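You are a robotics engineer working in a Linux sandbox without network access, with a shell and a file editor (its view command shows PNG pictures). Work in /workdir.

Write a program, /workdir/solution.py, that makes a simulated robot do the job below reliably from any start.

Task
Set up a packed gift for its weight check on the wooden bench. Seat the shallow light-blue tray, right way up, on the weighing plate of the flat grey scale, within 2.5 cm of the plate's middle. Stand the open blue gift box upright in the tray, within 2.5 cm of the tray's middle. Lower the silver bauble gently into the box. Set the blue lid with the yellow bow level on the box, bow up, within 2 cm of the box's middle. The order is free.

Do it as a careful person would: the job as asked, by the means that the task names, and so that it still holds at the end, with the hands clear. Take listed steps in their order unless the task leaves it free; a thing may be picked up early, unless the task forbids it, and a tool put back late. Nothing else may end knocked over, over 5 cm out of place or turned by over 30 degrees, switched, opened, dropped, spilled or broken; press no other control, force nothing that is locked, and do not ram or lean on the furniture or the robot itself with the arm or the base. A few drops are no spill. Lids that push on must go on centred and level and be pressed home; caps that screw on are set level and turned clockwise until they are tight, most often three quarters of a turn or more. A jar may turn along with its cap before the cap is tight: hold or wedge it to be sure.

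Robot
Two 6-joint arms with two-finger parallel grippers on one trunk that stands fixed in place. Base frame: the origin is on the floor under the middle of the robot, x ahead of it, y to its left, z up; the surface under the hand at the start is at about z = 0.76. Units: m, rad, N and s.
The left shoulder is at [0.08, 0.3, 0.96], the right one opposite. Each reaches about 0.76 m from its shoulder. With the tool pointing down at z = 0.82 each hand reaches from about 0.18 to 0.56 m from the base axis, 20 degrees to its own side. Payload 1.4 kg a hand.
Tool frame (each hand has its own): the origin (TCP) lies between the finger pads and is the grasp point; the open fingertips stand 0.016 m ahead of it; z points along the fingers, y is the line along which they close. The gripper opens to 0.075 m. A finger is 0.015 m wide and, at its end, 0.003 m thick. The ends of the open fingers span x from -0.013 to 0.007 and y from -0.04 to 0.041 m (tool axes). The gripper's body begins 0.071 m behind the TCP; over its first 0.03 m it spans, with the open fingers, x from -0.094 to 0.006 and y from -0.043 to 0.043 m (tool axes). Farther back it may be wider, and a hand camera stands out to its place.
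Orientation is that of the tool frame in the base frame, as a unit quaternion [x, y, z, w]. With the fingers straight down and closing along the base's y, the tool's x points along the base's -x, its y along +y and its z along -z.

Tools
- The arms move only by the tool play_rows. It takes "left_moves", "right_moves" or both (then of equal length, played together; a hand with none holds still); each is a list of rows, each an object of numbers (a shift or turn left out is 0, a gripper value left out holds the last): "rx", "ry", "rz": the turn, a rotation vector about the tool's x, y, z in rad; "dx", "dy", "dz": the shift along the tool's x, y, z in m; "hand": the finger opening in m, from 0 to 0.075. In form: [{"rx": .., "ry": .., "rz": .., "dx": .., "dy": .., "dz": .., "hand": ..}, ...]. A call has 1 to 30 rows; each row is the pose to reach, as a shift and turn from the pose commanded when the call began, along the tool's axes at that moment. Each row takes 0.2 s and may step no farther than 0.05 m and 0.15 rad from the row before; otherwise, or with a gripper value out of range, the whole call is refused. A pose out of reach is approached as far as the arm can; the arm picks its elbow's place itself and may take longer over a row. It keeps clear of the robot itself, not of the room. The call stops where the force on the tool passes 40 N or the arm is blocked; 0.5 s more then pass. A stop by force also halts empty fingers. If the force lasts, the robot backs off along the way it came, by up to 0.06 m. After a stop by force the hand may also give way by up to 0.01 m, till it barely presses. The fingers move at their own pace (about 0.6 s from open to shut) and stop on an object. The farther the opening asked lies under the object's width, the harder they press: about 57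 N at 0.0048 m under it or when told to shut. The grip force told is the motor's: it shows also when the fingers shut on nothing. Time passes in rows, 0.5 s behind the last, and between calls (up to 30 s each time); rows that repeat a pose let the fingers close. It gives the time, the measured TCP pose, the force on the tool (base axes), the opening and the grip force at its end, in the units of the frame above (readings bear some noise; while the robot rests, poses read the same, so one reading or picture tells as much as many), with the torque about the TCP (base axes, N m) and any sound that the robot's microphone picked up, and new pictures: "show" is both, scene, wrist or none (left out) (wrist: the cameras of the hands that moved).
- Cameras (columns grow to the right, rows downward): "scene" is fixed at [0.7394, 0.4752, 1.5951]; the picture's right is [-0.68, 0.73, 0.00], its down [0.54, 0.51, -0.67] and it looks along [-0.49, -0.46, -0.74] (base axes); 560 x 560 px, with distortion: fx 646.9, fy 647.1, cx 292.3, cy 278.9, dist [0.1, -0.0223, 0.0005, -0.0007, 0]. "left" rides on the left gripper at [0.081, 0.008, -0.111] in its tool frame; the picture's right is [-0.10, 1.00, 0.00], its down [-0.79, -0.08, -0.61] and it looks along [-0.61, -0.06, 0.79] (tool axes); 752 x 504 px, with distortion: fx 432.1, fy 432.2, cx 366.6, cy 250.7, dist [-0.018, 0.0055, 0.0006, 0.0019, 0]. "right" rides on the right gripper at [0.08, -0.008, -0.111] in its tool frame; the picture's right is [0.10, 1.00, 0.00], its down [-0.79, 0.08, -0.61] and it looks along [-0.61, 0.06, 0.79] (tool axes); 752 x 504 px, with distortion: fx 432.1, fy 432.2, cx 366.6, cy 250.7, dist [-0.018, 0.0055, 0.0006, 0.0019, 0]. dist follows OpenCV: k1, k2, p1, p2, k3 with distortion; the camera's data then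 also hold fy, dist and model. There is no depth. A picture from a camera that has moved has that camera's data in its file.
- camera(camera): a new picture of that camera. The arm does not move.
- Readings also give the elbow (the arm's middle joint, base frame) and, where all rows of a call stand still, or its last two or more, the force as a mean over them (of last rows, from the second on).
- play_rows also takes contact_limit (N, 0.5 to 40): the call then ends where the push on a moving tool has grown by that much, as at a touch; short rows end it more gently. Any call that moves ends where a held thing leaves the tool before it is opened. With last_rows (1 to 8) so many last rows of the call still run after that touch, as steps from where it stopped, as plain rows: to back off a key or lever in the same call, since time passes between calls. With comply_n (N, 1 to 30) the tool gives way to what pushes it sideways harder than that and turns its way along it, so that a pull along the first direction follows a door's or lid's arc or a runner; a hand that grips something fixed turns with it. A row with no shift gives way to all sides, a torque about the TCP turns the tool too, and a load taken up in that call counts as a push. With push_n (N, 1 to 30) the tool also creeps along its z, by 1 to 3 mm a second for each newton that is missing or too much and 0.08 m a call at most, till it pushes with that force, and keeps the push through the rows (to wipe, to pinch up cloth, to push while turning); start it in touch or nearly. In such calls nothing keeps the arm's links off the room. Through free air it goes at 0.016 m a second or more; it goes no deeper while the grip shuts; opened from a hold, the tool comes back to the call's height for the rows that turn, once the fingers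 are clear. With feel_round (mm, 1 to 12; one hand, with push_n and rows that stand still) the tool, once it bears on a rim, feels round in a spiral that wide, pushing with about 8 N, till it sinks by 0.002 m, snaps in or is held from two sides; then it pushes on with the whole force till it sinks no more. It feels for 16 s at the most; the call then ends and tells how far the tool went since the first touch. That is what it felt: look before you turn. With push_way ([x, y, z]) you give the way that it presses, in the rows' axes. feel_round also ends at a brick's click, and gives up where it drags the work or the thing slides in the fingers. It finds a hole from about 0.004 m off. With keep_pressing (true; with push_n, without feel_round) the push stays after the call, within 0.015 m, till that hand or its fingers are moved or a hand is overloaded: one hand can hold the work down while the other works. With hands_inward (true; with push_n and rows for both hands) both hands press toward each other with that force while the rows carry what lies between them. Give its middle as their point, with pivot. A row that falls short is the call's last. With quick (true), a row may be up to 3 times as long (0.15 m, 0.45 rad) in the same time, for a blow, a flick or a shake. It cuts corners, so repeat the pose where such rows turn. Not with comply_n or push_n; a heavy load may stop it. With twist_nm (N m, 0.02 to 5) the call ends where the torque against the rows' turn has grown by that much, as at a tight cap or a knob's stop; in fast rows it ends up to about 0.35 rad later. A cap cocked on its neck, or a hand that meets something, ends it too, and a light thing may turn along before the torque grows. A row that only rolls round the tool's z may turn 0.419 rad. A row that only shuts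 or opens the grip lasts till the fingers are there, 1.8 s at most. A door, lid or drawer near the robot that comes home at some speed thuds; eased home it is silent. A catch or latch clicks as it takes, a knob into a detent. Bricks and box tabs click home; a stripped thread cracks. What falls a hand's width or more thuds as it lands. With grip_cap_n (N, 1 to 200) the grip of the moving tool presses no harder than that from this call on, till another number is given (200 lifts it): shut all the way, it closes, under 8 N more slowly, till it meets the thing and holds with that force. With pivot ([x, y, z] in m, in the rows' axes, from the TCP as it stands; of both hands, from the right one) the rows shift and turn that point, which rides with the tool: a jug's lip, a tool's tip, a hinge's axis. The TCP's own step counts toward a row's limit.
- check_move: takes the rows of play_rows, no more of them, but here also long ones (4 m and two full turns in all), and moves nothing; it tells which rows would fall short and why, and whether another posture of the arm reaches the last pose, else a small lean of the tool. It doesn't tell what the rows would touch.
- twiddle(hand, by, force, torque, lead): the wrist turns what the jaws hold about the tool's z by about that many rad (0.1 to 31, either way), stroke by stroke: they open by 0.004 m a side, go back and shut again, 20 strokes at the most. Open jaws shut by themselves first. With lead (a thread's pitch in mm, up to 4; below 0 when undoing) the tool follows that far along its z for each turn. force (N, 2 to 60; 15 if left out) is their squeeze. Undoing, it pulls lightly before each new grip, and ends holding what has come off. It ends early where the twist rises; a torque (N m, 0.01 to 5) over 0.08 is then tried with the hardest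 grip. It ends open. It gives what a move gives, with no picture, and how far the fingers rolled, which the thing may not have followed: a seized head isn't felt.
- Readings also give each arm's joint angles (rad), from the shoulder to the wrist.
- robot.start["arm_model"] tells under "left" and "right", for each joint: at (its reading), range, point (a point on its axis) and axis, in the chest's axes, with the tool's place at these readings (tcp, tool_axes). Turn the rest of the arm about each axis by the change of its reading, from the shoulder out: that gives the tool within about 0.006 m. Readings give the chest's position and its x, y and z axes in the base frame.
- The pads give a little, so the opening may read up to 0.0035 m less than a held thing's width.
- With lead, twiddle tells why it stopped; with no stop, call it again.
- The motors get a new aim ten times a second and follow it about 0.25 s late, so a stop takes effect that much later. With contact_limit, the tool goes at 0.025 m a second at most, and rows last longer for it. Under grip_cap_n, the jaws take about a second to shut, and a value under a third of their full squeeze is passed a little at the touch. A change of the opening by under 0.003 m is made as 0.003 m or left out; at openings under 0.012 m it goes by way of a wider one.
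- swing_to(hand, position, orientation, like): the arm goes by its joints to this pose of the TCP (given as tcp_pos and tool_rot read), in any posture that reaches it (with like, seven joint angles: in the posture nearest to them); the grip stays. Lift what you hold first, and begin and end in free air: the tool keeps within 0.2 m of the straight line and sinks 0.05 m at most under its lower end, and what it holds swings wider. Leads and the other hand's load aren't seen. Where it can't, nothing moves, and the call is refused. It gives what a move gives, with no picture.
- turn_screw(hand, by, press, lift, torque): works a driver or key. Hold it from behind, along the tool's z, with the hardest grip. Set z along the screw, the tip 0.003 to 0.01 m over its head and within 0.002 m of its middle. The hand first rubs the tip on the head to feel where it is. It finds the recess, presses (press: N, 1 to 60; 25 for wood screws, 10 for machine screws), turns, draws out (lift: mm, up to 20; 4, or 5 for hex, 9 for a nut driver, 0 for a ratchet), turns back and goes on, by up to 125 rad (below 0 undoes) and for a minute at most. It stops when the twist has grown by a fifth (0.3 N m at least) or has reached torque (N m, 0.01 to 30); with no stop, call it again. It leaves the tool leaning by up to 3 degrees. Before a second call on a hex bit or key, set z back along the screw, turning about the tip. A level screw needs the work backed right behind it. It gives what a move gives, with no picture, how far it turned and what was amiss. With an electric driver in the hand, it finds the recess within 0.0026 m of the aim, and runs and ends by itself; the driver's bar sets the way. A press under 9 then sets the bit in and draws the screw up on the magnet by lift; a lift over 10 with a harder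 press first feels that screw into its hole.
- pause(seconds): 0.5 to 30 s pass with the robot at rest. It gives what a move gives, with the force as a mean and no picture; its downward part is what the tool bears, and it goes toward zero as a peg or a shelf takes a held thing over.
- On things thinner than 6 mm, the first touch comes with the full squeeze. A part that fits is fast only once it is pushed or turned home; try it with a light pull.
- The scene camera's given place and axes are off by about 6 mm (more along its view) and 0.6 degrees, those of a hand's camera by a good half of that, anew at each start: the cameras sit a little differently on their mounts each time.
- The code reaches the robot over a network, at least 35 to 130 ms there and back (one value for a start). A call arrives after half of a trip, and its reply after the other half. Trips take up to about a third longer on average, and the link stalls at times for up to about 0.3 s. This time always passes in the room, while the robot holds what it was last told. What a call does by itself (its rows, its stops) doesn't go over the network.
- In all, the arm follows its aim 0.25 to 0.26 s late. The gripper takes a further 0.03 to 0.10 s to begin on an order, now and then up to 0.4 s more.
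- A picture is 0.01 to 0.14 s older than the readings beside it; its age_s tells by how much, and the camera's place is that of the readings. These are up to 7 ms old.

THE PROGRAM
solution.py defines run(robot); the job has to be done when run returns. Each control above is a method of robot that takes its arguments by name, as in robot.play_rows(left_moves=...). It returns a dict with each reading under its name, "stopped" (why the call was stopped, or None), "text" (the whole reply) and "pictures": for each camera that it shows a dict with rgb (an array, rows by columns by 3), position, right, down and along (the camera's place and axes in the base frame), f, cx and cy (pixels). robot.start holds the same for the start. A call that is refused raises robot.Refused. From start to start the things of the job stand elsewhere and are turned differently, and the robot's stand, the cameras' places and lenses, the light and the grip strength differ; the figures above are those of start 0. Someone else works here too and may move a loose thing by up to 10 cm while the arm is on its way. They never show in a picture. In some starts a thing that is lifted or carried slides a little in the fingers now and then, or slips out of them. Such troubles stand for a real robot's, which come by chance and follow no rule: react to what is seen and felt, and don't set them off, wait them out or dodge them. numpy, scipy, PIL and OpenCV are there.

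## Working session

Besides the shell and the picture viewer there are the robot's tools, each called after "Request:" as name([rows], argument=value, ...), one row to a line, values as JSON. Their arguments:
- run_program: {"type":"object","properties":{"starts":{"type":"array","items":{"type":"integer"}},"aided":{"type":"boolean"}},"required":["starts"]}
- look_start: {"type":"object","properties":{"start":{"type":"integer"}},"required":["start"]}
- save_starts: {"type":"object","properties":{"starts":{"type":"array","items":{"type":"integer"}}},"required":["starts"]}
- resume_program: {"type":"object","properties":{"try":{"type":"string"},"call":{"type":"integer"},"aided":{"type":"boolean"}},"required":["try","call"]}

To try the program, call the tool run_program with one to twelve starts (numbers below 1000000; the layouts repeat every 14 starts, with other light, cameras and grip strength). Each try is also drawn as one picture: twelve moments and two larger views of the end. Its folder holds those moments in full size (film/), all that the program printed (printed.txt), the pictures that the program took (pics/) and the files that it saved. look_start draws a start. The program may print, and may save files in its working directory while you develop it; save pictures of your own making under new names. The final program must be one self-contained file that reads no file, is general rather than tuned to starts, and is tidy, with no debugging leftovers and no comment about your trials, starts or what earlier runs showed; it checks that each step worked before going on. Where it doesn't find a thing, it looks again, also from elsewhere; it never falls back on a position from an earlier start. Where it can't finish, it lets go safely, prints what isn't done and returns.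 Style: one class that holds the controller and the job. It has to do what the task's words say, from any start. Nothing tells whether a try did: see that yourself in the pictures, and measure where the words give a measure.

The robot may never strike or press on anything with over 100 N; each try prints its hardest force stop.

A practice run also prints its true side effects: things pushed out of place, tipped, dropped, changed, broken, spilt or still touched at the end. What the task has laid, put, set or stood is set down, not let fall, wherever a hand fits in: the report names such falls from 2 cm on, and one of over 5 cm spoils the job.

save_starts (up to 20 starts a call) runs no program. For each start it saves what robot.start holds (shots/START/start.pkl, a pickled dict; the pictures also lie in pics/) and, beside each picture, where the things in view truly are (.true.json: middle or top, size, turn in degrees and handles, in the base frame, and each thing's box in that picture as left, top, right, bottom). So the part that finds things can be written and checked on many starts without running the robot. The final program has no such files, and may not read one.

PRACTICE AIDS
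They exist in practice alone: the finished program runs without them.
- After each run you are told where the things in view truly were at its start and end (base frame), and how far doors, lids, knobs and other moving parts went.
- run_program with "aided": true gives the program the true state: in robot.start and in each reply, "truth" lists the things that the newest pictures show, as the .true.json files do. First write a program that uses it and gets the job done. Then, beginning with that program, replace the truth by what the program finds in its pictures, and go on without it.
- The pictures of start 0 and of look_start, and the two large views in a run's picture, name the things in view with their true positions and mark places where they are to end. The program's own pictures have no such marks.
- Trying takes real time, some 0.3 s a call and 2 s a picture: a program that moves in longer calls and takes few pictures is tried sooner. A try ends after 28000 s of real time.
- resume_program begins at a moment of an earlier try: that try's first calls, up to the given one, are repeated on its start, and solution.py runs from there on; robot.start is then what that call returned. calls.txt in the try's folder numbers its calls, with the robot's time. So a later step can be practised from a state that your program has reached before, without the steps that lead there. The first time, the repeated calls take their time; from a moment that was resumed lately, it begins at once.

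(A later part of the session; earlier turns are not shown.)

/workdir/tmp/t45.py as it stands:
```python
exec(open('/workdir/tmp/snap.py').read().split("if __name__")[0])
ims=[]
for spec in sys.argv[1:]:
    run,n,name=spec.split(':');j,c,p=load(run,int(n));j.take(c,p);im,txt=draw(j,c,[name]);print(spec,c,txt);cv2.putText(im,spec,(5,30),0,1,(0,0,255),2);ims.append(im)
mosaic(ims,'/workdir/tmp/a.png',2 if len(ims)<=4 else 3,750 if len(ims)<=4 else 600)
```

View /workdir/runs/028_start33/film.png

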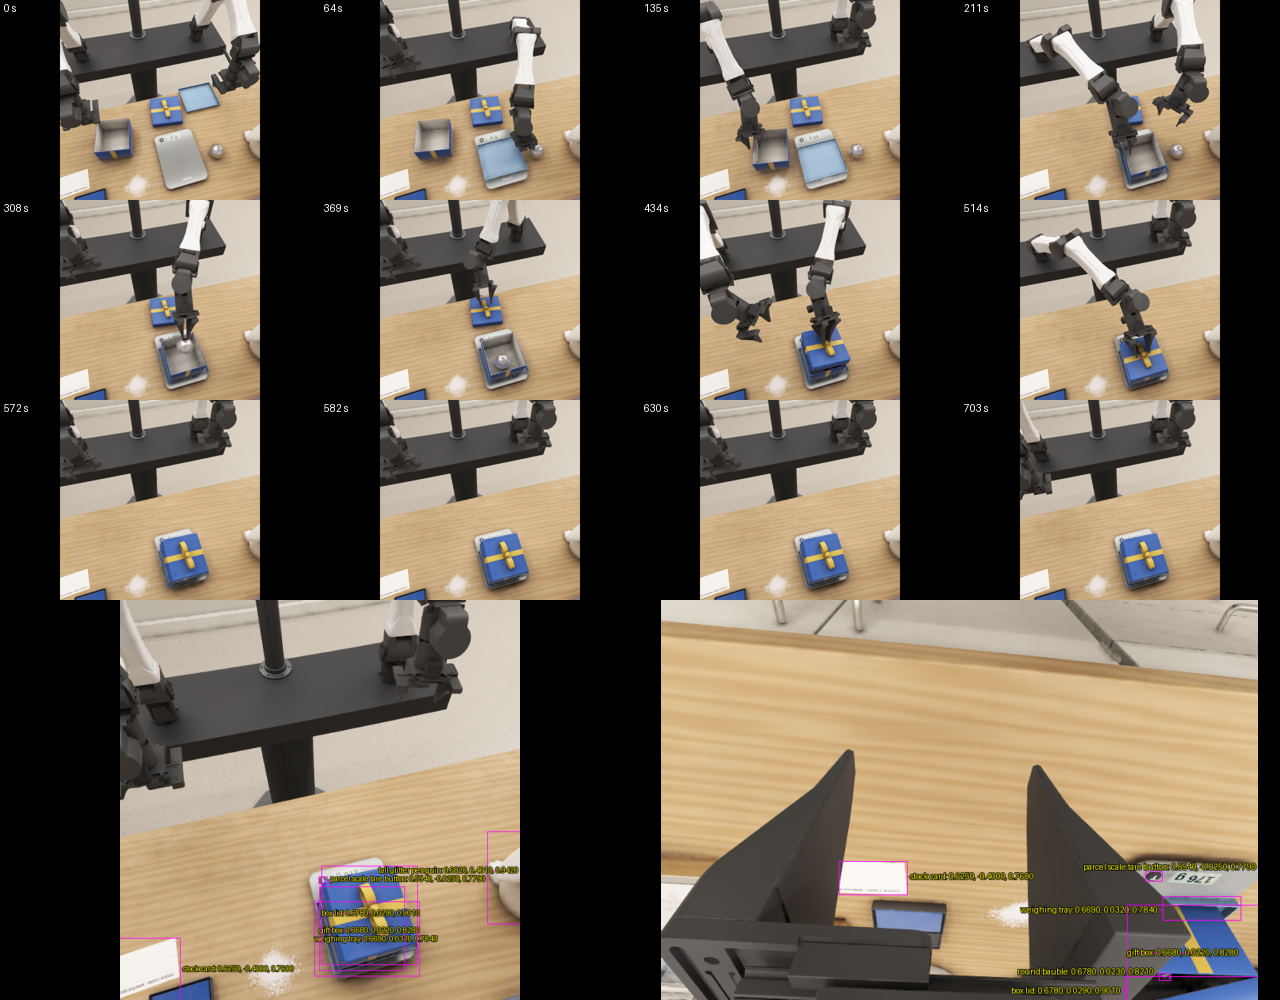

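```bash
cd /workdir; python3 tmp/t45.py 028_start33:205:tray 028_start33:210:tray 028_start33:211:box 028_start33:216:tray; grep -E 'PLAN|PICK|WAY|SAY|SURVEY|FIT_IN|CENTRE|placed' runs/028_start39/dev.txt | cut -c1-170;  grep -E 'PLAN|PICK|WAY|SAY|SURVEY|FIT_IN|CENTRE|placed' runs/028_start24/dev.txt | cut -c1-170
```

```text
028_start33:205:tray scene  tray:26/0/0.96/0.25/0.80
028_start33:210:tray scene  tray:38/2/0.88/0.24/0.56
028_start33:211:box right 
028_start33:216:tray scene  tray:34/3/0.74/0.21/0.79
#0 SURVEY
#5 placed set()
#5 PLAN none tray [0.3 0.2] 89.89269058319591
#8 PLAN tray left tilt 17>17 hd -90>-90 at [-68.   8.] seat [ 0. -5.  0.] c0.46
#8 PLAN tray left tilt 17>17 hd -90>-90 at [-68.   8.] seat [ 0. -5.  0.] c0.50
#8 PLAN tray left tilt 21>21 hd -90>-90 at [-68.   9.] seat [ 0. -5.  0.] c0.51
#8 PLAN tray left tilt 21>21 hd -90>-0 at [-8. 84.] seat [ 0. -5.  0.] c0.39
#8 PLAN tray right tilt 37>37 hd 90>-0 at [-11. -83.] seat [ 0. -5.  0.] c0.68
#8 PLAN tray left tilt 21>21 hd -90>-0 at [-8. 84.] seat [ 0. -5.  0.] c0.39
#8 PLAN tray left tilt 21>21 hd -90>-0 at [-8. 84.] seat [ 0. -5.  0.] c0.76
#8 PLAN tray left tilt 21>21 hd -0>-0 at [-8. 84.] seat [ 0. -5.  0.] c0.39
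#8 PLAN tray left tilt 21>21 hd -90>-0 at [-8. 84.] seat [ 0. -5.  0.] c0.41
#8 PLAN tray left tilt 21>21 hd -90>-0 at [-8. 84.] seat [ 0. -5.  0.] c0.79
#8 PLAN tray left tilt 21>21 hd -0>-0 at [-8. 84.] seat [ 0. -5.  0.] c0.39
#8 PLAN tray left tilt 17>17 hd -90>-90 at [-68.   8.] seat [ 0. -5.  0.] c0.52
#8 PICK tray left [333.6 184.4 783.3]
#26 SURVEY
#31 placed set()
#31 PLAN tray left tilt 17>17 hd -90>-90 at [-68.   8.] seat [ 0. -5.  0.] c0.77
#31 PICK tray left [252.4 168.4 782.9]
#39 SAY Trouble: the tray is not where it was.
#39 SURVEY
#44 placed set()
#44 PLAN tray left tilt 17>17 hd 0>0 at [-8. 83.] seat [ 0. -5.  0.] c1.05
#44 PICK tray left [330.2 328.  783.4]
#57 WAY tilt 17 hd 0 seat [ 0. -5.  0.] c0.16
#58 SAY Trouble: the left arm did not finish its move (stopped in row 11 (left hand): the held thing left the tool; the commanded pose is now the measured one).
#58 SURVEY
#64 placed set()
#64 PLAN tray left tilt 37>37 hd -90>-90 at [-69.  11.] seat [ 0. -5.  0.] c1.93
#64 PICK tray left [266.6 204.8 781. ]
#80 WAY tilt 37 hd -90 seat [ 0. -5.  0.] c0.00
#102 SURVEY
#107 placed {'tray'} tray [ 1.1 -2.7 -0.2] 0.0
#107 PLAN box right tilt 29>29 hd 19>0 at [-10. -64.] seat [-2.  2.  0.] c0.56
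#107 PICK box right [ 616.  -275.4  848.3]
#132 WAY tilt 29 hd 0 seat [-3.  2.  0.] c0.04
#151 FIT_IN box True
#157 SURVEY
#163 placed {'box', 'tray'} box [-2.2  0.6 -0.4] 0.0 tray [ 1.5 -4.4  0.4] 0.3
#163 PLAN bauble left tilt 25>33 hd -10>0 at [-8.  0.] seat [0. 0. 0.] c4.00
#163 PICK bauble left [582.2 126.9 795.4]
#186 WAY tilt 33 hd 0 seat [0. 0. 0.] c3.33
#211 SURVEY
#216 placed {'box', 'tray', 'bauble'} box [-2.   0.8 -0.6] 0.4 tray [ 1.1 -4.5  0.5] 0.3 bauble [0.8 1.5 0. ] 0.0
#216 PLAN none lid [ 0.3 -0.1] 146.67331043883493
#219 PLAN none lid [ 0.3 -0.1] 180.0
#219 PLAN none lid [ 0.3 -0. ] 180.0
#219 PLAN lid left tilt 45>45 hd -84>6 at [-12.  -1.] seat [-1. -1.  0.] c0.92
#219 PLAN lid left tilt 45>45 hd -84>6 at [-12.  -1.] seat [-1. -1.  0.] c0.92
#219 PLAN none lid [ 0.3 -0.1] 180.0
#219 PLAN none lid [0.3 0. ] 180.0
#219 PLAN lid left tilt 45>45 hd -84>6 at [-12.  -1.] seat [-1. -1.  0.] c0.92
#219 PLAN lid left tilt 45>45 hd -84>6 at [-12.  -1.] seat [-1. -1.  0.] c0.92
#219 PLAN lid right tilt 37>37 hd 96>6 at [-11.  -1.] seat [ 1. -1.  0.] c0.73
#219 PLAN lid right tilt 37>37 hd 96>6 at [-11.  -1.] seat [ 1. -1.  0.] c0.73
#219 PLAN none lid [ 0.3 -0.2] 180.0
#219 PLAN lid right tilt 37>37 hd 96>6 at [-11.  -1.] seat [ 1. -1.  0.] c0.73
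#219 PICK lid right [305.5 -64.7 812.1]
#238 SURVEY
#243 placed {'box', 'tray', 'bauble'} box [-1.5  1.4 -0.9] 0.7 tray [ 1.5 -4.3  0.9] 0.6 bauble [0.8 1.3 0. ] 0.2
#243 PLAN none lid [ 0.3 -0.1] 144.44800945639508
#246 PLAN none lid [ 0.3 -0.1] 180.0
#246 PLAN none lid [ 0.3 -0. ] 180.0
#246 PLAN lid left tilt 45>45 hd -84>6 at [-12.  -1.] seat [-1. -1.  0.] c0.93
#246 PLAN lid left tilt 45>45 hd -84>6 at [-12.  -1.] seat [-1. -1.  0.] c0.93
#246 PLAN none lid [ 0.3 -0.1] 180.0
#246 PLAN none lid [0.3 0. ] 180.0
#246 PLAN lid left tilt 45>45 hd -84>6 at [-12.  -1.] seat [-1. -1.  0.] c0.93
#246 PLAN lid left tilt 45>45 hd -84>6 at [-12.  -1.] seat [-1. -1.  0.] c0.93
#246 PLAN lid right tilt 33>33 hd 96>6 at [-10.  -1.] seat [ 1. -1.  0.] c1.02
#246 PLAN lid right tilt 33>33 hd 96>6 at [-10.  -1.] seat [ 1. -1.  0.] c1.02
#246 PLAN none lid [ 0.3 -0.2] 180.0
#246 PLAN none lid [ 0.3 -0.1] 0.0
#246 PICK lid right [306.1 -65.7 812.3]
#269 SURVEY
#274 placed {'box', 'tray', 'bauble'} box [-1.3  1.7 -0.8] 1.0 tray [ 1.6 -4.   1. ] 0.8 bauble [ 0.7  1.1 -0. ] 0.2
#274 SAY Not in place: lid.
#0 SURVEY
#5 placed set()
#5 PLAN tray left tilt 41>41 hd 1>1 at [-12.  83.] seat [ 0. -5.  0.] c0.81
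#5 PICK tray left [413.  328.4 779.9]
#19 WAY tilt 40 hd 1 seat [ 0. -5.  0.] c0.03
#37 SURVEY
#42 placed {'tray'} tray [-1.  -1.2 -0.1] 0.1
#42 PLAN box right tilt 49>49 hd -15>0 at [-12. -64.] seat [0. 2. 0.] c0.90
#42 PICK box right [ 511.5 -338.3  844.8]
#64 WAY tilt 49 hd 0 seat [0. 2. 0.] c0.06
#86 FIT_IN box True
#91 SURVEY
#98 placed {'box', 'tray'} box [-0.9  2.  -0.2] 0.0 tray [-2.7 -2.6 -0.4] 0.3
#98 PLAN bauble(cap) left tilt 57>57 hd 30>1 at [-13.  -0.] seat [  0. -24.   0.] c12.29
#98 PICK bauble left [691.6 176.1 835.3]
#126 WAY tilt 57 hd 1 seat [  0. -24.   0.] c1.25
#157 SAY Trouble: the bauble does not come over its place.
#157 SURVEY
#167 placed {'box', 'tray'} box [-0.7  1.9 -0.3] 0.2 tray [-3.3 -3.  -0.4] 0.3
#167 PLAN bauble left tilt 45>57 hd 1>1 at [-9. -0.] seat [  0. -24.  26.] c22.23
#167 PICK bauble left [698.5 182.  792.6]
#213 WAY tilt 57 hd 1 seat [  0. -24.  26.] c17.04
#251 SURVEY
#261 placed {'box', 'bauble', 'tray'} box [-3.3  3.2 -0.4] 0.6 bauble [  3.9 -23.1   0. ] 0.1 tray [-5.4 -1.5 -0.2] 0.7
#261 PLAN lid right tilt 57>57 hd 73>6 at [-13.  -2.] seat [ 1. -1.  0.] c1.66
#261 PICK lid right [397.8 -51.9 805.3]
#277 WAY tilt 57 hd 6 seat [ 1. -1.  0.] c0.28
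#300 FIT_IN lid True
#300 CENTRE before [-3.7 -6.2 -0. ]
#300 CENTRE after [-3.7 -6.2 -0. ]
#305 SURVEY
#311 placed {'lid', 'box', 'bauble', 'tray'} lid [ 0.5 -1.6  0.1] 0.0 box [-0.8 -1.2 -0. ] 0.2 bauble [  3.  -22.6  -0. ] 0.1 tray [-6.3  3.9  0. ] 0.4
#311 SAY The gift is packed and stands on the scale.
```

View /workdir/tmp/a.png

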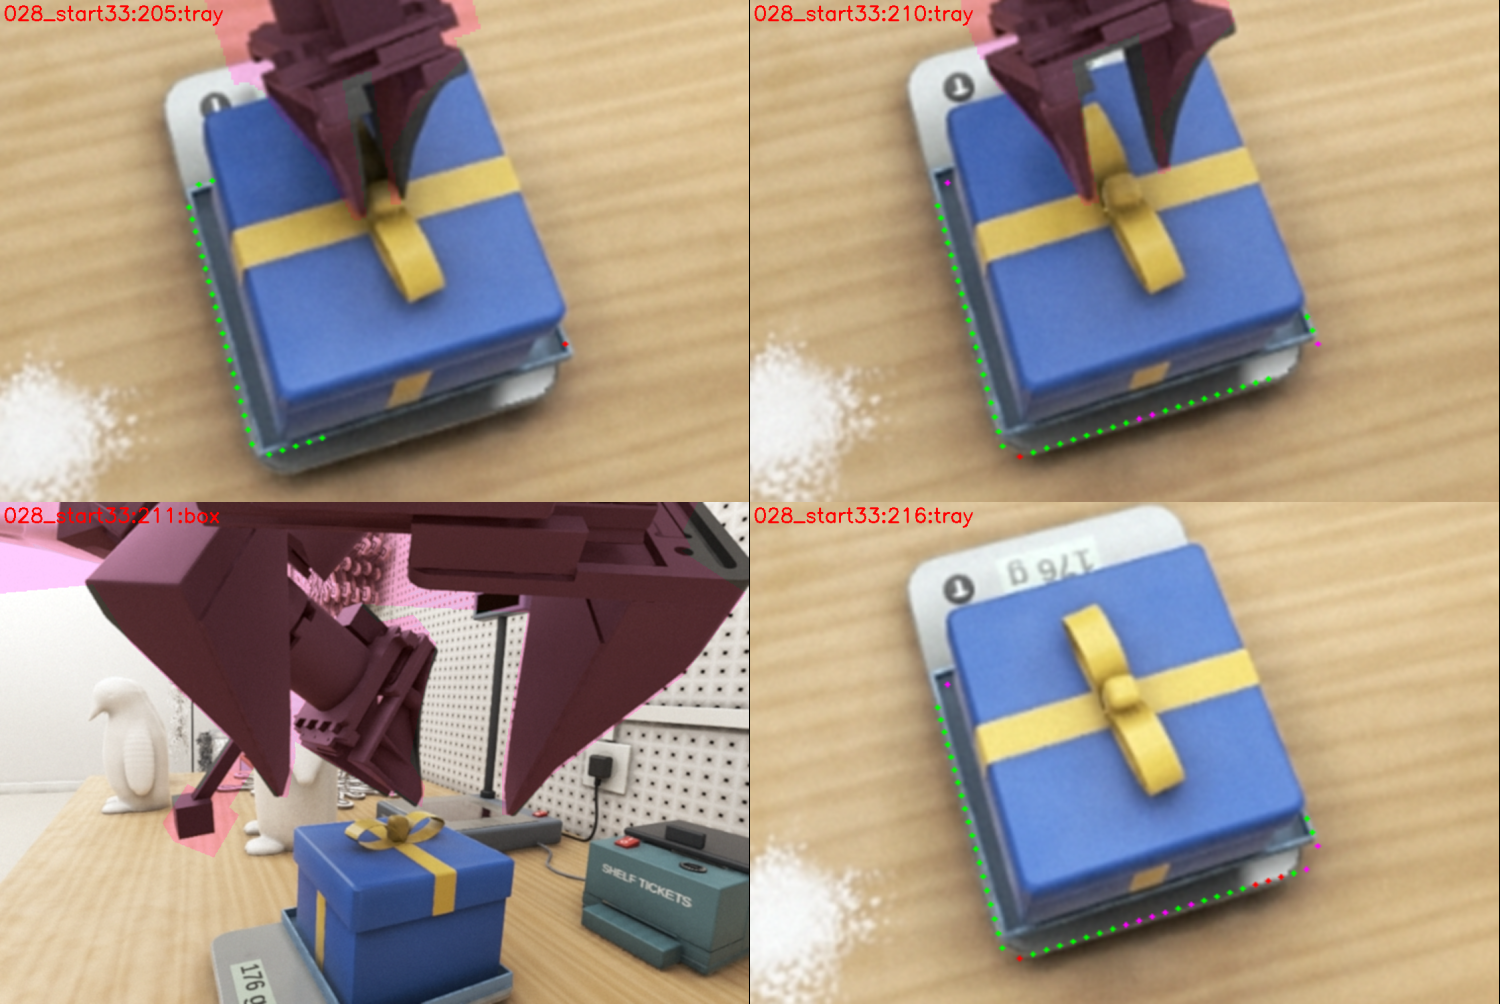

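```bash
cd /workdir; ls; wc -l src/*.py; cat build.sh; cat empty.py; cat src/a_geom.py src/b_shapes.py
```

```text
__pycache__
build.sh
devlib.py
devtail.py
empty.py
exp1.py
exp2.py
exp3.py
exp4.py
explore1.py
explore2.py
explore3.py
pics
runs
shots
solution.py
src
start0
tmp
  150 src/a_geom.py
  313 src/b_shapes.py
  351 src/c_vision.py
  433 src/d_core.py
  168 src/e_plan.py
  266 src/f_job.py
 1681 total
#!/bin/bash
# build.sh            -> final solution.py ; build.sh X.py -> with dev harness and X.py
cd /workdir
if [ -z "$1" ]; then cat src/*.py > solution.py; else cat src/*.py devtail.py "$@" > solution.py; fi
python3 -m py_compile solution.py
ROUNDS=8
from contextlib import suppress
from copy import deepcopy
from itertools import combinations, product
from types import SimpleNamespace

import cv2
import numpy as np
from scipy.spatial import ConvexHull, KDTree
from scipy.spatial.transform import Rotation

UP = np.array([0.0, 0.0, 1.0])


# ---------------------------------------------------------------- poses (4 x 4 matrices)

def pose(position=(0, 0, 0), rotation=np.eye(3)):
    T = np.zeros(np.broadcast_shapes(np.shape(position)[:-1], np.shape(rotation)[:-2]) + (4, 4))
    T[..., :3, :3], T[..., :3, 3], T[..., 3, 3] = rotation, position, 1
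    return T


def turn(vector):
    return Rotation.from_rotvec(vector).as_matrix()


def flat_pose(x, y, z, yaw):
    return pose((x, y, z), turn(UP * yaw))


def inverse(T):
    return pose(-T[:3, :3].T @ T[:3, 3], T[:3, :3].T)


def apply(T, points):
    return np.asarray(points) @ T[:3, :3].T + T[:3, 3]


def apply_each(poses, points):
    return points @ poses[:, :3, :3].swapaxes(1, 2) + poses[:, None, :3, 3]


def nudged(T, change):
    """T shifted by change[:3] and turned about its own origin by change[3:], in the parent's axes."""
    return pose(T[..., :3, 3] + change[..., :3], turn(change[..., 3:]) @ T[..., :3, :3])


def shifted(T, shift):
    return pose(T[..., :3, 3] + shift, T[..., :3, :3])


def difference(A, B):
    """The change that nudges B onto A."""
    rotation = Rotation.from_matrix(A[..., :3, :3] @ B[..., :3, :3].swapaxes(-1, -2))
    return np.concatenate([A[..., :3, 3] - B[..., :3, 3], rotation.as_rotvec()], -1)


def apart(A, B, size=0.1):
    """How far the points of a thing of this size lie from each other at two poses, roughly."""
    return np.linalg.norm(difference(A, B) * np.repeat([1, size], 3), axis=-1)


def lever(offset):
    """Turns a nudge of a frame into the nudge of a point that rides at this offset from it."""
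    matrix = np.eye(6)
    matrix[:3, 3:] = np.cross(offset, np.eye(3))
    return matrix


def in_axes_of(T):
    """Turns a nudge in the axes of T into one in its parent's axes."""
    return np.kron(np.eye(2), T[:3, :3])


def yaw_of(T):
    return np.arctan2(T[1, 0], T[0, 0])


def lean_of(T):
    return np.arccos(np.clip(T[2, 2], -1, 1))


def between(A, B, spacing=0.02):
    """Poses along the straight way from A to B."""
    return nudged(A, np.linspace(0, 1, 2 + int(apart(A, B, 0.15) / spacing))[:, None] * difference(B, A))


def taut(heights):
    """The heights of a string pulled tight over these."""
    index = np.arange(len(heights))
    return np.max([np.interp(index, [0, a, b, index[-1]], heights[[0, a, b, -1]]) for a in index for b in index[a:]] + [heights], 0)


def wrapped(angle, period=2 * np.pi):
    return (angle + period / 2) % period - period / 2


def hand_axes(heading, tilt):
    """Fingers that close level and point down, raised by tilt toward the heading."""
    return turn(UP * heading) @ turn([0, -tilt, 0]) @ np.diag([-1.0, 1.0, -1.0])


# ---------------------------------------------------------------- arms

HANDS = ("left", "right")
DRIVEN = [0, 1, 3, 4, 5, 6]
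JOINT_FRICTION = np.array([0.004, 0.015, 0.007, 0.006, 0.005, 0.0045])
JOINT_JERK = np.array([0.0006, 0.002, 0.004, 0.003, 0.001, 0.001])
JOINT_JUMP = np.array([0.002, 0.01, 0.009, 0.0035, 0.003, 0.004])


def make_arm(model, chest):
    axes = np.array(model["axis"])[DRIVEN]
    return SimpleNamespace(
        points=apply(chest, model["point"])[DRIVEN], axes=axes / np.linalg.norm(axes, axis=1, keepdims=True) @ chest[:3, :3].T,
        at=np.array(model["at"])[DRIVEN], limits=np.array(model["range"])[DRIVEN].T,
        tool=chest @ pose(model["tcp"], Rotation.from_matrix(np.transpose(model["tool_axes"])).as_matrix()))


def arm_chain(arm, joints):
    """The tool's pose, its Jacobian and the joints' places, for one or many sets of joint angles."""
    T, points, axes = pose(np.zeros(joints.shape[:-1] + (3,))), [], []
    for point, axis, angle in zip(arm.points, arm.axes, (joints - arm.at).T):
        points.append(T[..., :3, :3] @ point + T[..., :3, 3])
        axes.append(T[..., :3, :3] @ axis)
        rotation = turn(np.multiply.outer(angle, axis))
        T = T @ pose(point - rotation @ point, rotation)
    T, points, axes = T @ arm.tool, np.stack(points, -2), np.stack(axes, -2)
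    return T, np.concatenate([np.cross(axes, T[..., None, :3, 3] - points), axes], -1).swapaxes(-1, -2), points


def burden(arm, tools):
    """How each joint's sag and friction scale with the reach."""
    reach = np.linalg.norm(tools[..., :2, 3] - arm.points[0, :2], axis=-1)
    return np.where(np.arange(6) == 1, 0.25 + 1.3 * reach[..., None], 1.0)


def arm_solve(arm, goals, start, rounds=25):
    """Joint angles that bring the tool to one or many poses, and how far each falls short."""
    joints, weight = np.broadcast_to(start, goals.shape[:-2] + (6,)), np.repeat([1, 0.2], 3)
    for _ in range(rounds):
        T, jacobian, _ = arm_chain(arm, joints)
        error, slope = difference(goals, T) * weight, jacobian * weight[:, None]
        short = np.linalg.norm(error, axis=-1)
        if short.max() < 1e-5:
            break
        back = slope.swapaxes(-1, -2)
        step = np.linalg.solve(back @ slope + (1e-5 + 0.02 * short[..., None, None]) * np.eye(6), back @ error[..., None])[..., 0]
        joints = np.clip(joints + step / np.maximum(np.abs(step).max(-1, keepdims=True) / 0.4, 1), *arm.limits)
    return joints, short


# ---------------------------------------------------------------- shapes of the things and the gripper

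BENCH_Z = 0.76
SCALE_HEIGHT, PLATE_MIDDLE = 0.018, np.array([0.0, 0.018, 0.018])
TRAY_FLOOR, BOX_FLOOR, WALL = 0.002, 0.004, 0.003
BOW = np.array([[-0.046, -0.01, 0.03], [0.046, 0.01, 0.052]])

# Mixes of red, green and blue that fall off across an edge, and the least fall per pixel that counts.
BLUE_MIX, COOL_MIX, GREY_MIX, GREEN_MIX, DARK_MIX, ANY_MIX = range(6)
MIXES = np.array([[-1.0, -0.2, 0.8], [-1.0, 0.0, 1.0], [-0.64, 0.0, 1.0], [-1.2, 2.4, -1.0], [-0.4, 0.0, -0.6]], np.float32)
LEAST_FALL = np.array([0.06, 0.025, 0.018, 0.025, 0.04, 0.025])
SIDES = [(np.array([a, b, 0.0]), np.array([-b, a, 0.0])) for a, b in ((1, 0), (0, 1), (-1, 0), (0, -1))]


def rounded_ring(half_x, half_y, z, radius=0.0, steps=1):
    return np.array([[sx * (half_x - radius + radius * np.cos(a)), sy * (half_y - radius + radius * np.sin(a)), z]
                     for sx in (-1, 1) for sy in (-1, 1) for a in np.linspace(0, np.pi / 2, steps)])


def mark(start, end, normal, falling, mix):
    """An edge drawn on a face with this normal; the colour mix falls off toward `falling`."""
    return SimpleNamespace(ends=np.array([start, end], float), normal=np.array(normal, float),
                           falling=np.array(falling, float), mix=mix)


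def patch(colour, normal, xs, ys, zs, weight=1.0):
    """A grid of spots that show a colour when seen from the side of the normal."""
    return [(colour, (x, y, z), normal, weight) for x in xs for y in ys for z in zs]


def make_shape(colour, mix, half, height, hull, marks, spots, symmetry, outlined=np.inf):
    """A shape whose frame is at the middle of its underside; from the height `outlined` up, its outline shows from above only."""
    for normal, along in SIDES:
        reach, width = np.abs(normal[:2]) @ half, np.abs(along[:2]) @ half
        for s in np.linspace(-0.85, 0.85, 5):
            place = normal * (reach + 0.007) + along * s * width
            spots += [("beside", place, normal, 1.0), ("beside", place + UP * height, -normal, 1.0)]
    return SimpleNamespace(colour=colour, mix=mix, half=np.array(half), height=height, hull=np.vstack(hull), marks=marks,
                           spots=[np.array(column) for column in zip(*spots)], symmetry=symmetry, radius=0.0, outlined=outlined)


def wrapped_sides(half, low, high):
    """The marks and spots of four blue walls, two of which bear the ribbon."""
    marks = [mark((s * 0.0091, f * (half + 0.0005), low), (s * 0.0091, f * (half + 0.0005), high), (0, f, 0), (-s, 0, 0), BLUE_MIX)
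             for s in (-1, 1) for f in (-1, 1)]
    levels = np.linspace(high, low, int((high - low) / 0.025) + 2)[:-1] - 0.006
    spots = [("yellow" if s == 0 and normal[1] else "blue", normal * half + along * s + UP * z, normal, 1.0)
             for normal, along in SIDES for s in (-0.056, -0.028, 0, 0.028, 0.056) for z in levels]
    return marks, spots


def tray_shape():
    spots = patch("pale", UP, np.linspace(-0.076, 0.076, 7), np.linspace(-0.061, 0.061, 6), [0.008])
    return make_shape("pale", COOL_MIX, (0.085, 0.07), 0.012, [rounded_ring(0.085, 0.0699, z) for z in (0, 0.0119)],
                      [], spots, np.pi)


def box_shape():
    half, height = 0.065, 0.0972
    marks, spots = wrapped_sides(half, 0.004, height - 0.004)
    marks += [mark(0.0646 * (n + t) + UP * height, 0.0646 * (n - t) + UP * height, n, -n, BLUE_MIX) for n, t in SIDES]
    spots += patch("liner", UP, np.linspace(-0.055, 0.055, 5), np.linspace(-0.055, 0.055, 5), [height])
    return make_shape("blue", BLUE_MIX, (half, half), height, [rounded_ring(half, half, z) for z in (0, height)],
                      marks, spots, np.pi, height)


def lid_shape():
    half, height = 0.0696, 0.0296
    marks, spots = wrapped_sides(half, 0.002, height - 0.003)
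    marks += [mark((s * 0.0091, f * 0.024, height + 0.0005), (s * 0.0091, f * 0.065, height + 0.0005), UP, (-s, 0, 0), BLUE_MIX)
              for s in (-1, 1) for f in (-1, 1)]
    spots += patch("blue", UP, (-0.061, -0.04, -0.02, 0.02, 0.04, 0.061), (-0.061, -0.038, 0.038, 0.061), [height])
    spots += patch("blue", UP, (-0.061, 0.061), (-0.013, 0.013), [height])
    spots += patch("yellow", UP, [0], np.linspace(-0.06, 0.06, 7), [height], 1.5)
    spots += patch("yellow", UP, (-0.035, -0.02, 0.02, 0.035), [0], [height + 0.015], 1.5)
    hull = [rounded_ring(half - inset, half - inset, z, 0.002, 2)
            for inset, z in ((0, 0), (0, height - 0.0034), (0.001, height - 0.001), (0.0034, height))]
    return make_shape("blue", BLUE_MIX, (half, half), height, hull, marks, spots, np.pi)


def scale_shape():
    top = SCALE_HEIGHT
    corners = [(-0.0301, -0.0975, top), (0.0301, -0.0975, top), (0.0301, -0.0731, top), (-0.0301, -0.0731, top)]
    marks = [mark(corners[i], corners[(i + 1) % 4], UP, SIDES[i - 1][0], GREEN_MIX) for i in range(4)]
    spots = patch("grey", UP, np.linspace(-0.074, 0.074, 6), np.linspace(-0.06, 0.098, 6), [top])
    spots += patch("grey", UP, (-0.07, -0.045), [-0.095], [top]) + patch("button", UP, [0.055], [-0.086], [top], 2.0)
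    spots += patch("green", UP, (-0.023, 0.023), (-0.091, -0.08), [top], 1.5)
    hull = [rounded_ring(0.085 - inset, 0.1102 - inset, z, 0.019 - inset, 5) for inset, z in ((0, 0.0161), (0.0016, top))]
    return make_shape("grey", GREY_MIX, (0.085, 0.11), top, hull, marks, spots, 2 * np.pi)


def bauble_shape():
    """The frame is at the ball's middle; the spots lie on a disc that faces the camera, y upward."""
    radius = 0.03
    spots = [(colour, (share * radius * np.cos(a), share * radius * np.sin(a) + lift, 0), UP, 1.0)
             for colour, share, lift, count in (("shiny", 0.25, 0.004, 6), ("shiny", 0.6, 0.006, 12), ("beside", 1.2, 0, 18))
             for a in np.arange(count) * 2 * np.pi / count]
    return SimpleNamespace(colour="shiny", mix=ANY_MIX, half=np.array([radius, radius]), height=radius, radius=radius,
                           spots=[np.array(column) for column in zip(*spots)], symmetry=0.0)


SHAPES = dict(lid=lid_shape(), tray=tray_shape(), box=box_shape(), scale=scale_shape(), bauble=bauble_shape())

# A finger's outline as the hand's camera sees it, and the solids that hide the view: x, outward from the pad, z.
FINGER_EDGES = (((0.005, 0.0032, 0.0175), (0.005, 0.0068, -0.0025), (0, 1, 0)),
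                ((0.005, 0.0083, -0.0105), (0.005, 0.0189, -0.0355), (0, 1, 0)),
                ((-0.012, 0.0004, 0.0115), (-0.029, -0.001, -0.0235), (0, -1, 0)),
                ((0.003, -0.0006, 0.0193), (0.003, 0.0026, 0.0193), (0.6, 0, 0.8)))
FINGER_SOLIDS = (((0.003, 0, 0.02), (0.003, 0.003, 0.02), (-0.012, 0, 0.016), (0.005, 0.008, -0.007), (-0.022, -0.001, -0.01)),
                 ((0.005, 0.008, -0.007), (-0.022, -0.001, -0.01), (0.005, 0.024, -0.046), (0.006, 0.024, -0.066),
                  (-0.05, -0.001, -0.066), (-0.05, 0.016, -0.036)),
                 ((-0.05, 0.016, -0.036), (-0.094, 0.024, -0.056), (-0.094, 0.024, -0.07), (-0.094, 0.008, -0.07),
                  (-0.01, 0.02, -0.066)))
PALM_SOLID = np.array([[x, y, z] for x, z in ((0.006, -0.06), (0.006, -0.11), (-0.05, -0.1)) for y in (-0.045, 0.045)])
OPEN = 0.075


def cuboid(xs, ys, zs):
    return np.array([(x, y, z) for x in xs for y in ys for z in zs])


WRIST_SOLIDS = [cuboid((-0.094, 0.006), (-0.045, 0.045), (-0.085, -0.066)), cuboid((-0.078, -0.01), (-0.034, 0.034), (-0.15, -0.085)),
                cuboid((-0.12, -0.01), (-0.034, 0.034), (-0.2, -0.135)), cuboid((0.072, 0.1), (-0.02, 0.02), (-0.13, -0.105)),
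                cuboid((-0.01, 0.08), (-0.012, 0.012), (-0.124, -0.11))]


def finger_shape(gap):
    marks = [mark(*(np.array([a, b]) + [0, gap / 2, 0]) * [1, side, 1], (0.6, 0, -0.8), np.array(falling) * [1, side, 1], DARK_MIX)
             for side in (-1, 1) for a, b, falling in FINGER_EDGES]
    return SimpleNamespace(radius=0.0, hull=[], marks=marks)


def gripper_solids(gap):
    return [PALM_SOLID] + [(np.array(solid) + [0, gap / 2, 0]) * [1, side, 1] for side in (-1, 1) for solid in FINGER_SOLIDS]


def bounds_of(name):
    """The low and high corners of one block that stands for a thing."""
    shape = SHAPES[name]
    if shape.radius:
        return np.full(3, -0.85 * shape.radius), np.full(3, 0.85 * shape.radius)
    return np.r_[-shape.half, 0], np.r_[shape.half, shape.height]


def arm_links(arm):
    """Solids round the upper arm and the forearm."""
    places = arm_chain(arm, arm.joints)[2]
    corners = cuboid((-0.025, 0.025), (-0.025, 0.025), (-0.025, 0.025))
    return [np.vstack([places[i] + corners, places[i + 1] + corners]) for i in (1, 2, 3)]


def open_walls(half_x, half_y, height, floor):
    return [((-half_x, -half_y, 0), (half_x, half_y, floor))] + [
        ((x0, y0, 0), (x1, y1, height)) for x0, y0, x1, y1 in (
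            (-half_x, -half_y, WALL - half_x, half_y), (half_x - WALL, -half_y, half_x, half_y),
            (-half_x, -half_y, half_x, WALL - half_y), (-half_x, half_y - WALL, half_x, half_y))]


# What a thing is made of when it comes to keeping clear of it: blocks with their low and high corners.
BLOCKS = {name: np.array(blocks) for name, blocks in dict(
    tray=open_walls(0.085, 0.07, 0.012, TRAY_FLOOR), box=open_walls(0.065, 0.065, 0.097, BOX_FLOOR),
    lid=[((-0.07, -0.07, 0), (0.07, 0.07, 0.03)), BOW],
    scale=[((-0.085, -0.11, 0), (0.085, 0.11, SCALE_HEIGHT)), ((0.045, -0.096, 0), (0.065, -0.076, 0.024))],
    bauble=[((-0.008, -0.008, 0), (0.008, 0.008, 0.045))],
    hand=[(solid.min(0), solid.max(0)) for solid in WRIST_SOLIDS + gripper_solids(OPEN)],
    chest=[((-0.3, -0.41, -0.165), (0.154, 0.41, -0.106)), ((-0.3, -0.04, -0.5), (0.04, 0.04, 0.7)),
           ((-0.3, 0.26, -0.16), (0.1, 0.34, 0.04)), ((-0.3, -0.34, -0.16), (0.1, -0.26, 0.04))]).items()}


def distance_to(name, T, points):
    local = apply(inverse(T), points)
    distance = np.linalg.norm(local, axis=-1) - SHAPES[name].radius if name == "bauble" else np.inf
    for low, high in BLOCKS[name]:
        beyond = np.maximum(low - local, local - high)
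        distance = np.minimum(distance, np.linalg.norm(np.maximum(beyond, 0), axis=-1) + np.minimum(beyond.max(-1), 0))
    return distance


def filled(solids, spacing=0.012):
    """Points that fill convex solids, given by their corners."""
    points = [np.linspace(a, b, 2 + int(np.linalg.norm(b - a) / spacing)) for solid in solids for a, b in combinations(solid, 2)]
    points = np.vstack(solids + points)
    return points[np.unique(np.round(points / spacing), axis=0, return_index=True)[1]]


def hand_points(gap):
    return np.vstack([filled(gripper_solids(gap), 0.008), filled(WRIST_SOLIDS, 0.02)])


def thing_points(name):
    points = filled([cuboid(*zip(*bounds_of(name)))], 0.015)
    if name == "bauble":
        return np.vstack([points / np.maximum(np.linalg.norm(points, axis=1, keepdims=True), 0.01), -UP]) * SHAPES[name].radius
    return points


def depth_among(things, points):
    """How far the points have to rise to be over the bench and over every thing they stand above or in."""
    depth = BENCH_Z - points[:, 2].min()
    for name, T in things.items():
        local = apply(inverse(T), points)
        over = (np.abs(local[:, :2]) < SHAPES[name].half + 0.005).all(1)
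        depth = np.max((BLOCKS[name][:, 1, 2].max() - local[:, 2])[over], initial=depth)
    return depth


# ---------------------------------------------------------------- grips

TILTS = np.radians(np.arange(5, 62, 4))
TIP = np.array([[0.003, 0, 0.02], [-0.012, 0, 0.016]])
HEADINGS = np.radians(np.arange(0, 360, 10))


def pinch(x, y, z, heading, tilt):
    """The tool's pose with the lower end of its fingertips at a place."""
    axes = hand_axes(heading, tilt)
    tip = TIP @ axes.T
    return pose(np.array([x, y, z]) - np.r_[(axes @ [-0.004, 0, 0.013])[:2], tip[:, 2].min()], axes)


def wall_grips(name, low):
    half = SHAPES[name].half - WALL / 2
    return [(pinch(*(normal[:2] * half + way * shift * along[:2]), low, np.arctan2(way * along[1], way * along[0]), tilt),
             tilt + 12 * abs(shift))
            for normal, along in SIDES for way in (-1, 1) for shift in (-0.03, -0.015, 0, 0.015, 0.03) for tilt in TILTS]


def bow_grips():
    """Grips on the bow's knot, which sits a little askew on the lid."""
    return [(pinch(0, 0, 0.032, heading + 0.1, tilt), tilt) for heading in (0, np.pi) for tilt in TILTS]


def round_grips(place, point, cost):
    """Grips from all sides that have a point of the pads (tool frame) at a place (the heading along x)."""
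    return [(flat_pose(0, 0, 0, heading) @ pose(place, hand_axes(0, tilt)) @ pose(-np.array(point)), tilt + cost)
            for heading in HEADINGS for tilt in TILTS]


def make_hold(grips, opening, widths, parting, rise, squeeze, delicate=False):
    """Tool poses (in the thing's frame) with their costs, the fingers' gap before and during the hold and how much
    it widens after, the height to come down from, and the grip force."""
    poses, costs = (np.array(column) for column in zip(*grips))
    return SimpleNamespace(poses=poses, costs=costs, opening=opening, widths=widths, parting=parting, rise=rise,
                           squeeze=squeeze, delicate=delicate)


# A hold round the bauble's ball is the surer one. Held by its cap it reaches farther into a box that stands far off.
HOLDS = dict(
    tray=[make_hold(wall_grips("tray", TRAY_FLOOR + 0.001), 0.024, (0.0002, 0.009), 0.012, 0.025, 25)],
    box=[make_hold(wall_grips("box", SHAPES["box"].height - 0.028), 0.036, (0.0002, 0.009), 0.019, 0.042, 25)],
    lid=[make_hold(bow_grips(), 0.046, (0.01, 0.026), 0.019, 0.03, 25)],
    bauble=[make_hold(round_grips((0, 0, 0), (-0.004, 0, 0.008), 0), OPEN, (0.05, 0.062), 0.0065, 0.042, 12),
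            make_hold(round_grips((-0.0012, 0, 0.0319), (0.005, 0, 0.017), 8), 0.036, (0.009, 0.02), 0.012, 0.028, 15, True)])


# ---------------------------------------------------------------- ways of setting things down

# In the order of the job: what each thing goes on, its place there, and how far it may end from that.
BASES = dict(tray="scale", box="tray", bauble="box", lid="box")
SEATS = dict(tray=PLATE_MIDDLE, box=UP * TRAY_FLOOR, bauble=UP * (BOX_FLOOR + 0.03), lid=UP * 0.0704)
SLACK = dict(tray=(0.02, 0.02, 0.01), box=(0.02, 0.006, 0.005), bauble=(0.045, 0.045, 0.02), lid=(0.006, 0.006, 0.006))
LEAN_SLACK = dict(tray=0.1, box=0.042, bauble=np.inf, lid=0.05)
OFF_MIDDLE = 0.02

# Stages: lean, shift toward the low side, height over the seat. The box and the lid fit closely: they go in with
# one side low, slide till that side bears, and only then come level.
STAGES = dict(tray=((0, 0, 0.022), (0, 0, 0.01), (0, 0, 0)),
              box=((0.12, -0.007, 0.028), (0.12, -0.007, 0.004), (0.12, 0.004, 0.003), (0.11, 0.004, -0.002),
                   (0, 0.003, -0.001), (0, 0.002, 0)),
              lid=((0.19, 0.006, 0.042), (0.19, 0.006, 0.017), (0.19, -0.005, 0.017), (0, -0.0065, 0.014), (0, -0.0005, 0)))


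def floor_at(name, things, places):
    """The height at which a thing would stand at each of these places."""
    floor = np.full(len(places), BENCH_Z)
    while name in BASES:
        base = BASES[name]
        if base in things:
            over = (np.abs(apply(inverse(things[base]), places)[:, :2]) < SHAPES[base].half).all(1)
            floor[over] = np.maximum(floor[over], things[base][2, 3] + SEATS[name][2] - SHAPES[name].radius)
        name = base
    return floor


def way_in(name, offset, yaw, low, cost=0.0):
    """A thing's poses at each stage, in the frame of its base, and the point of it that leads."""
    pivot = np.r_[low * SHAPES[name].half * (name in ("box", "lid")), 0]
    low, turned = np.r_[low, 0], flat_pose(0, 0, 0, yaw)
    axis = np.cross(UP, low) / np.linalg.norm(low)
    poses = [pose(SEATS[name] + np.r_[offset, lift] + pivot + shift * low, turn(axis * lean)) @ pose(-pivot) @ turned
             for lean, shift, lift in STAGES[name]]
    return SimpleNamespace(poses=np.array(poses), lead=apply(inverse(turned), pivot), cost=cost)


def ways_in(name, offset, yaw, homeward):
    """The ways onto a base, in whose frame the thing now has this yaw and the arm stands toward `homeward`."""
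    low = np.where(homeward < 0, -1, 1) * [name == "lid", 1]
    return [way_in(name, offset, goal, low, 0.12 * abs(wrapped(goal - yaw)))
            for goal in np.arange(0, 4, 2 if name == "tray" else 1) * np.pi / 2]


def ways_down(grip, homeward):
    """The bauble's ways down the box. They end `short` of its floor only where the hand cannot go deeper."""
    away = min((normal for normal, _ in SIDES), key=lambda normal: normal[:2] @ homeward)
    ways = []
    for swing, tilt in product(np.radians([-20, -10, 0, 10, 20]), TILTS[3:]):
        high, low = (hand_axes(np.arctan2(away[1], away[0]) + swing, tilt + more) @ grip[:3, :3].T for more in (0.17, 0))
        for offset, short in product((-0.008, 0, 0.008, 0.016, 0.024), (0, 0.008, 0.016, 0.026, 0.036)):
            places = SEATS["bauble"] + np.outer([-0.008, offset, offset], away) + np.outer([0.106, short + 0.035, short], UP)
            ways.append(SimpleNamespace(poses=pose(places, np.array([high, low, low])), lead=UP * 0.03,
                                        cost=12 * abs(offset) + 2 * lean_of(low) + 500 * short))
    return ways
```

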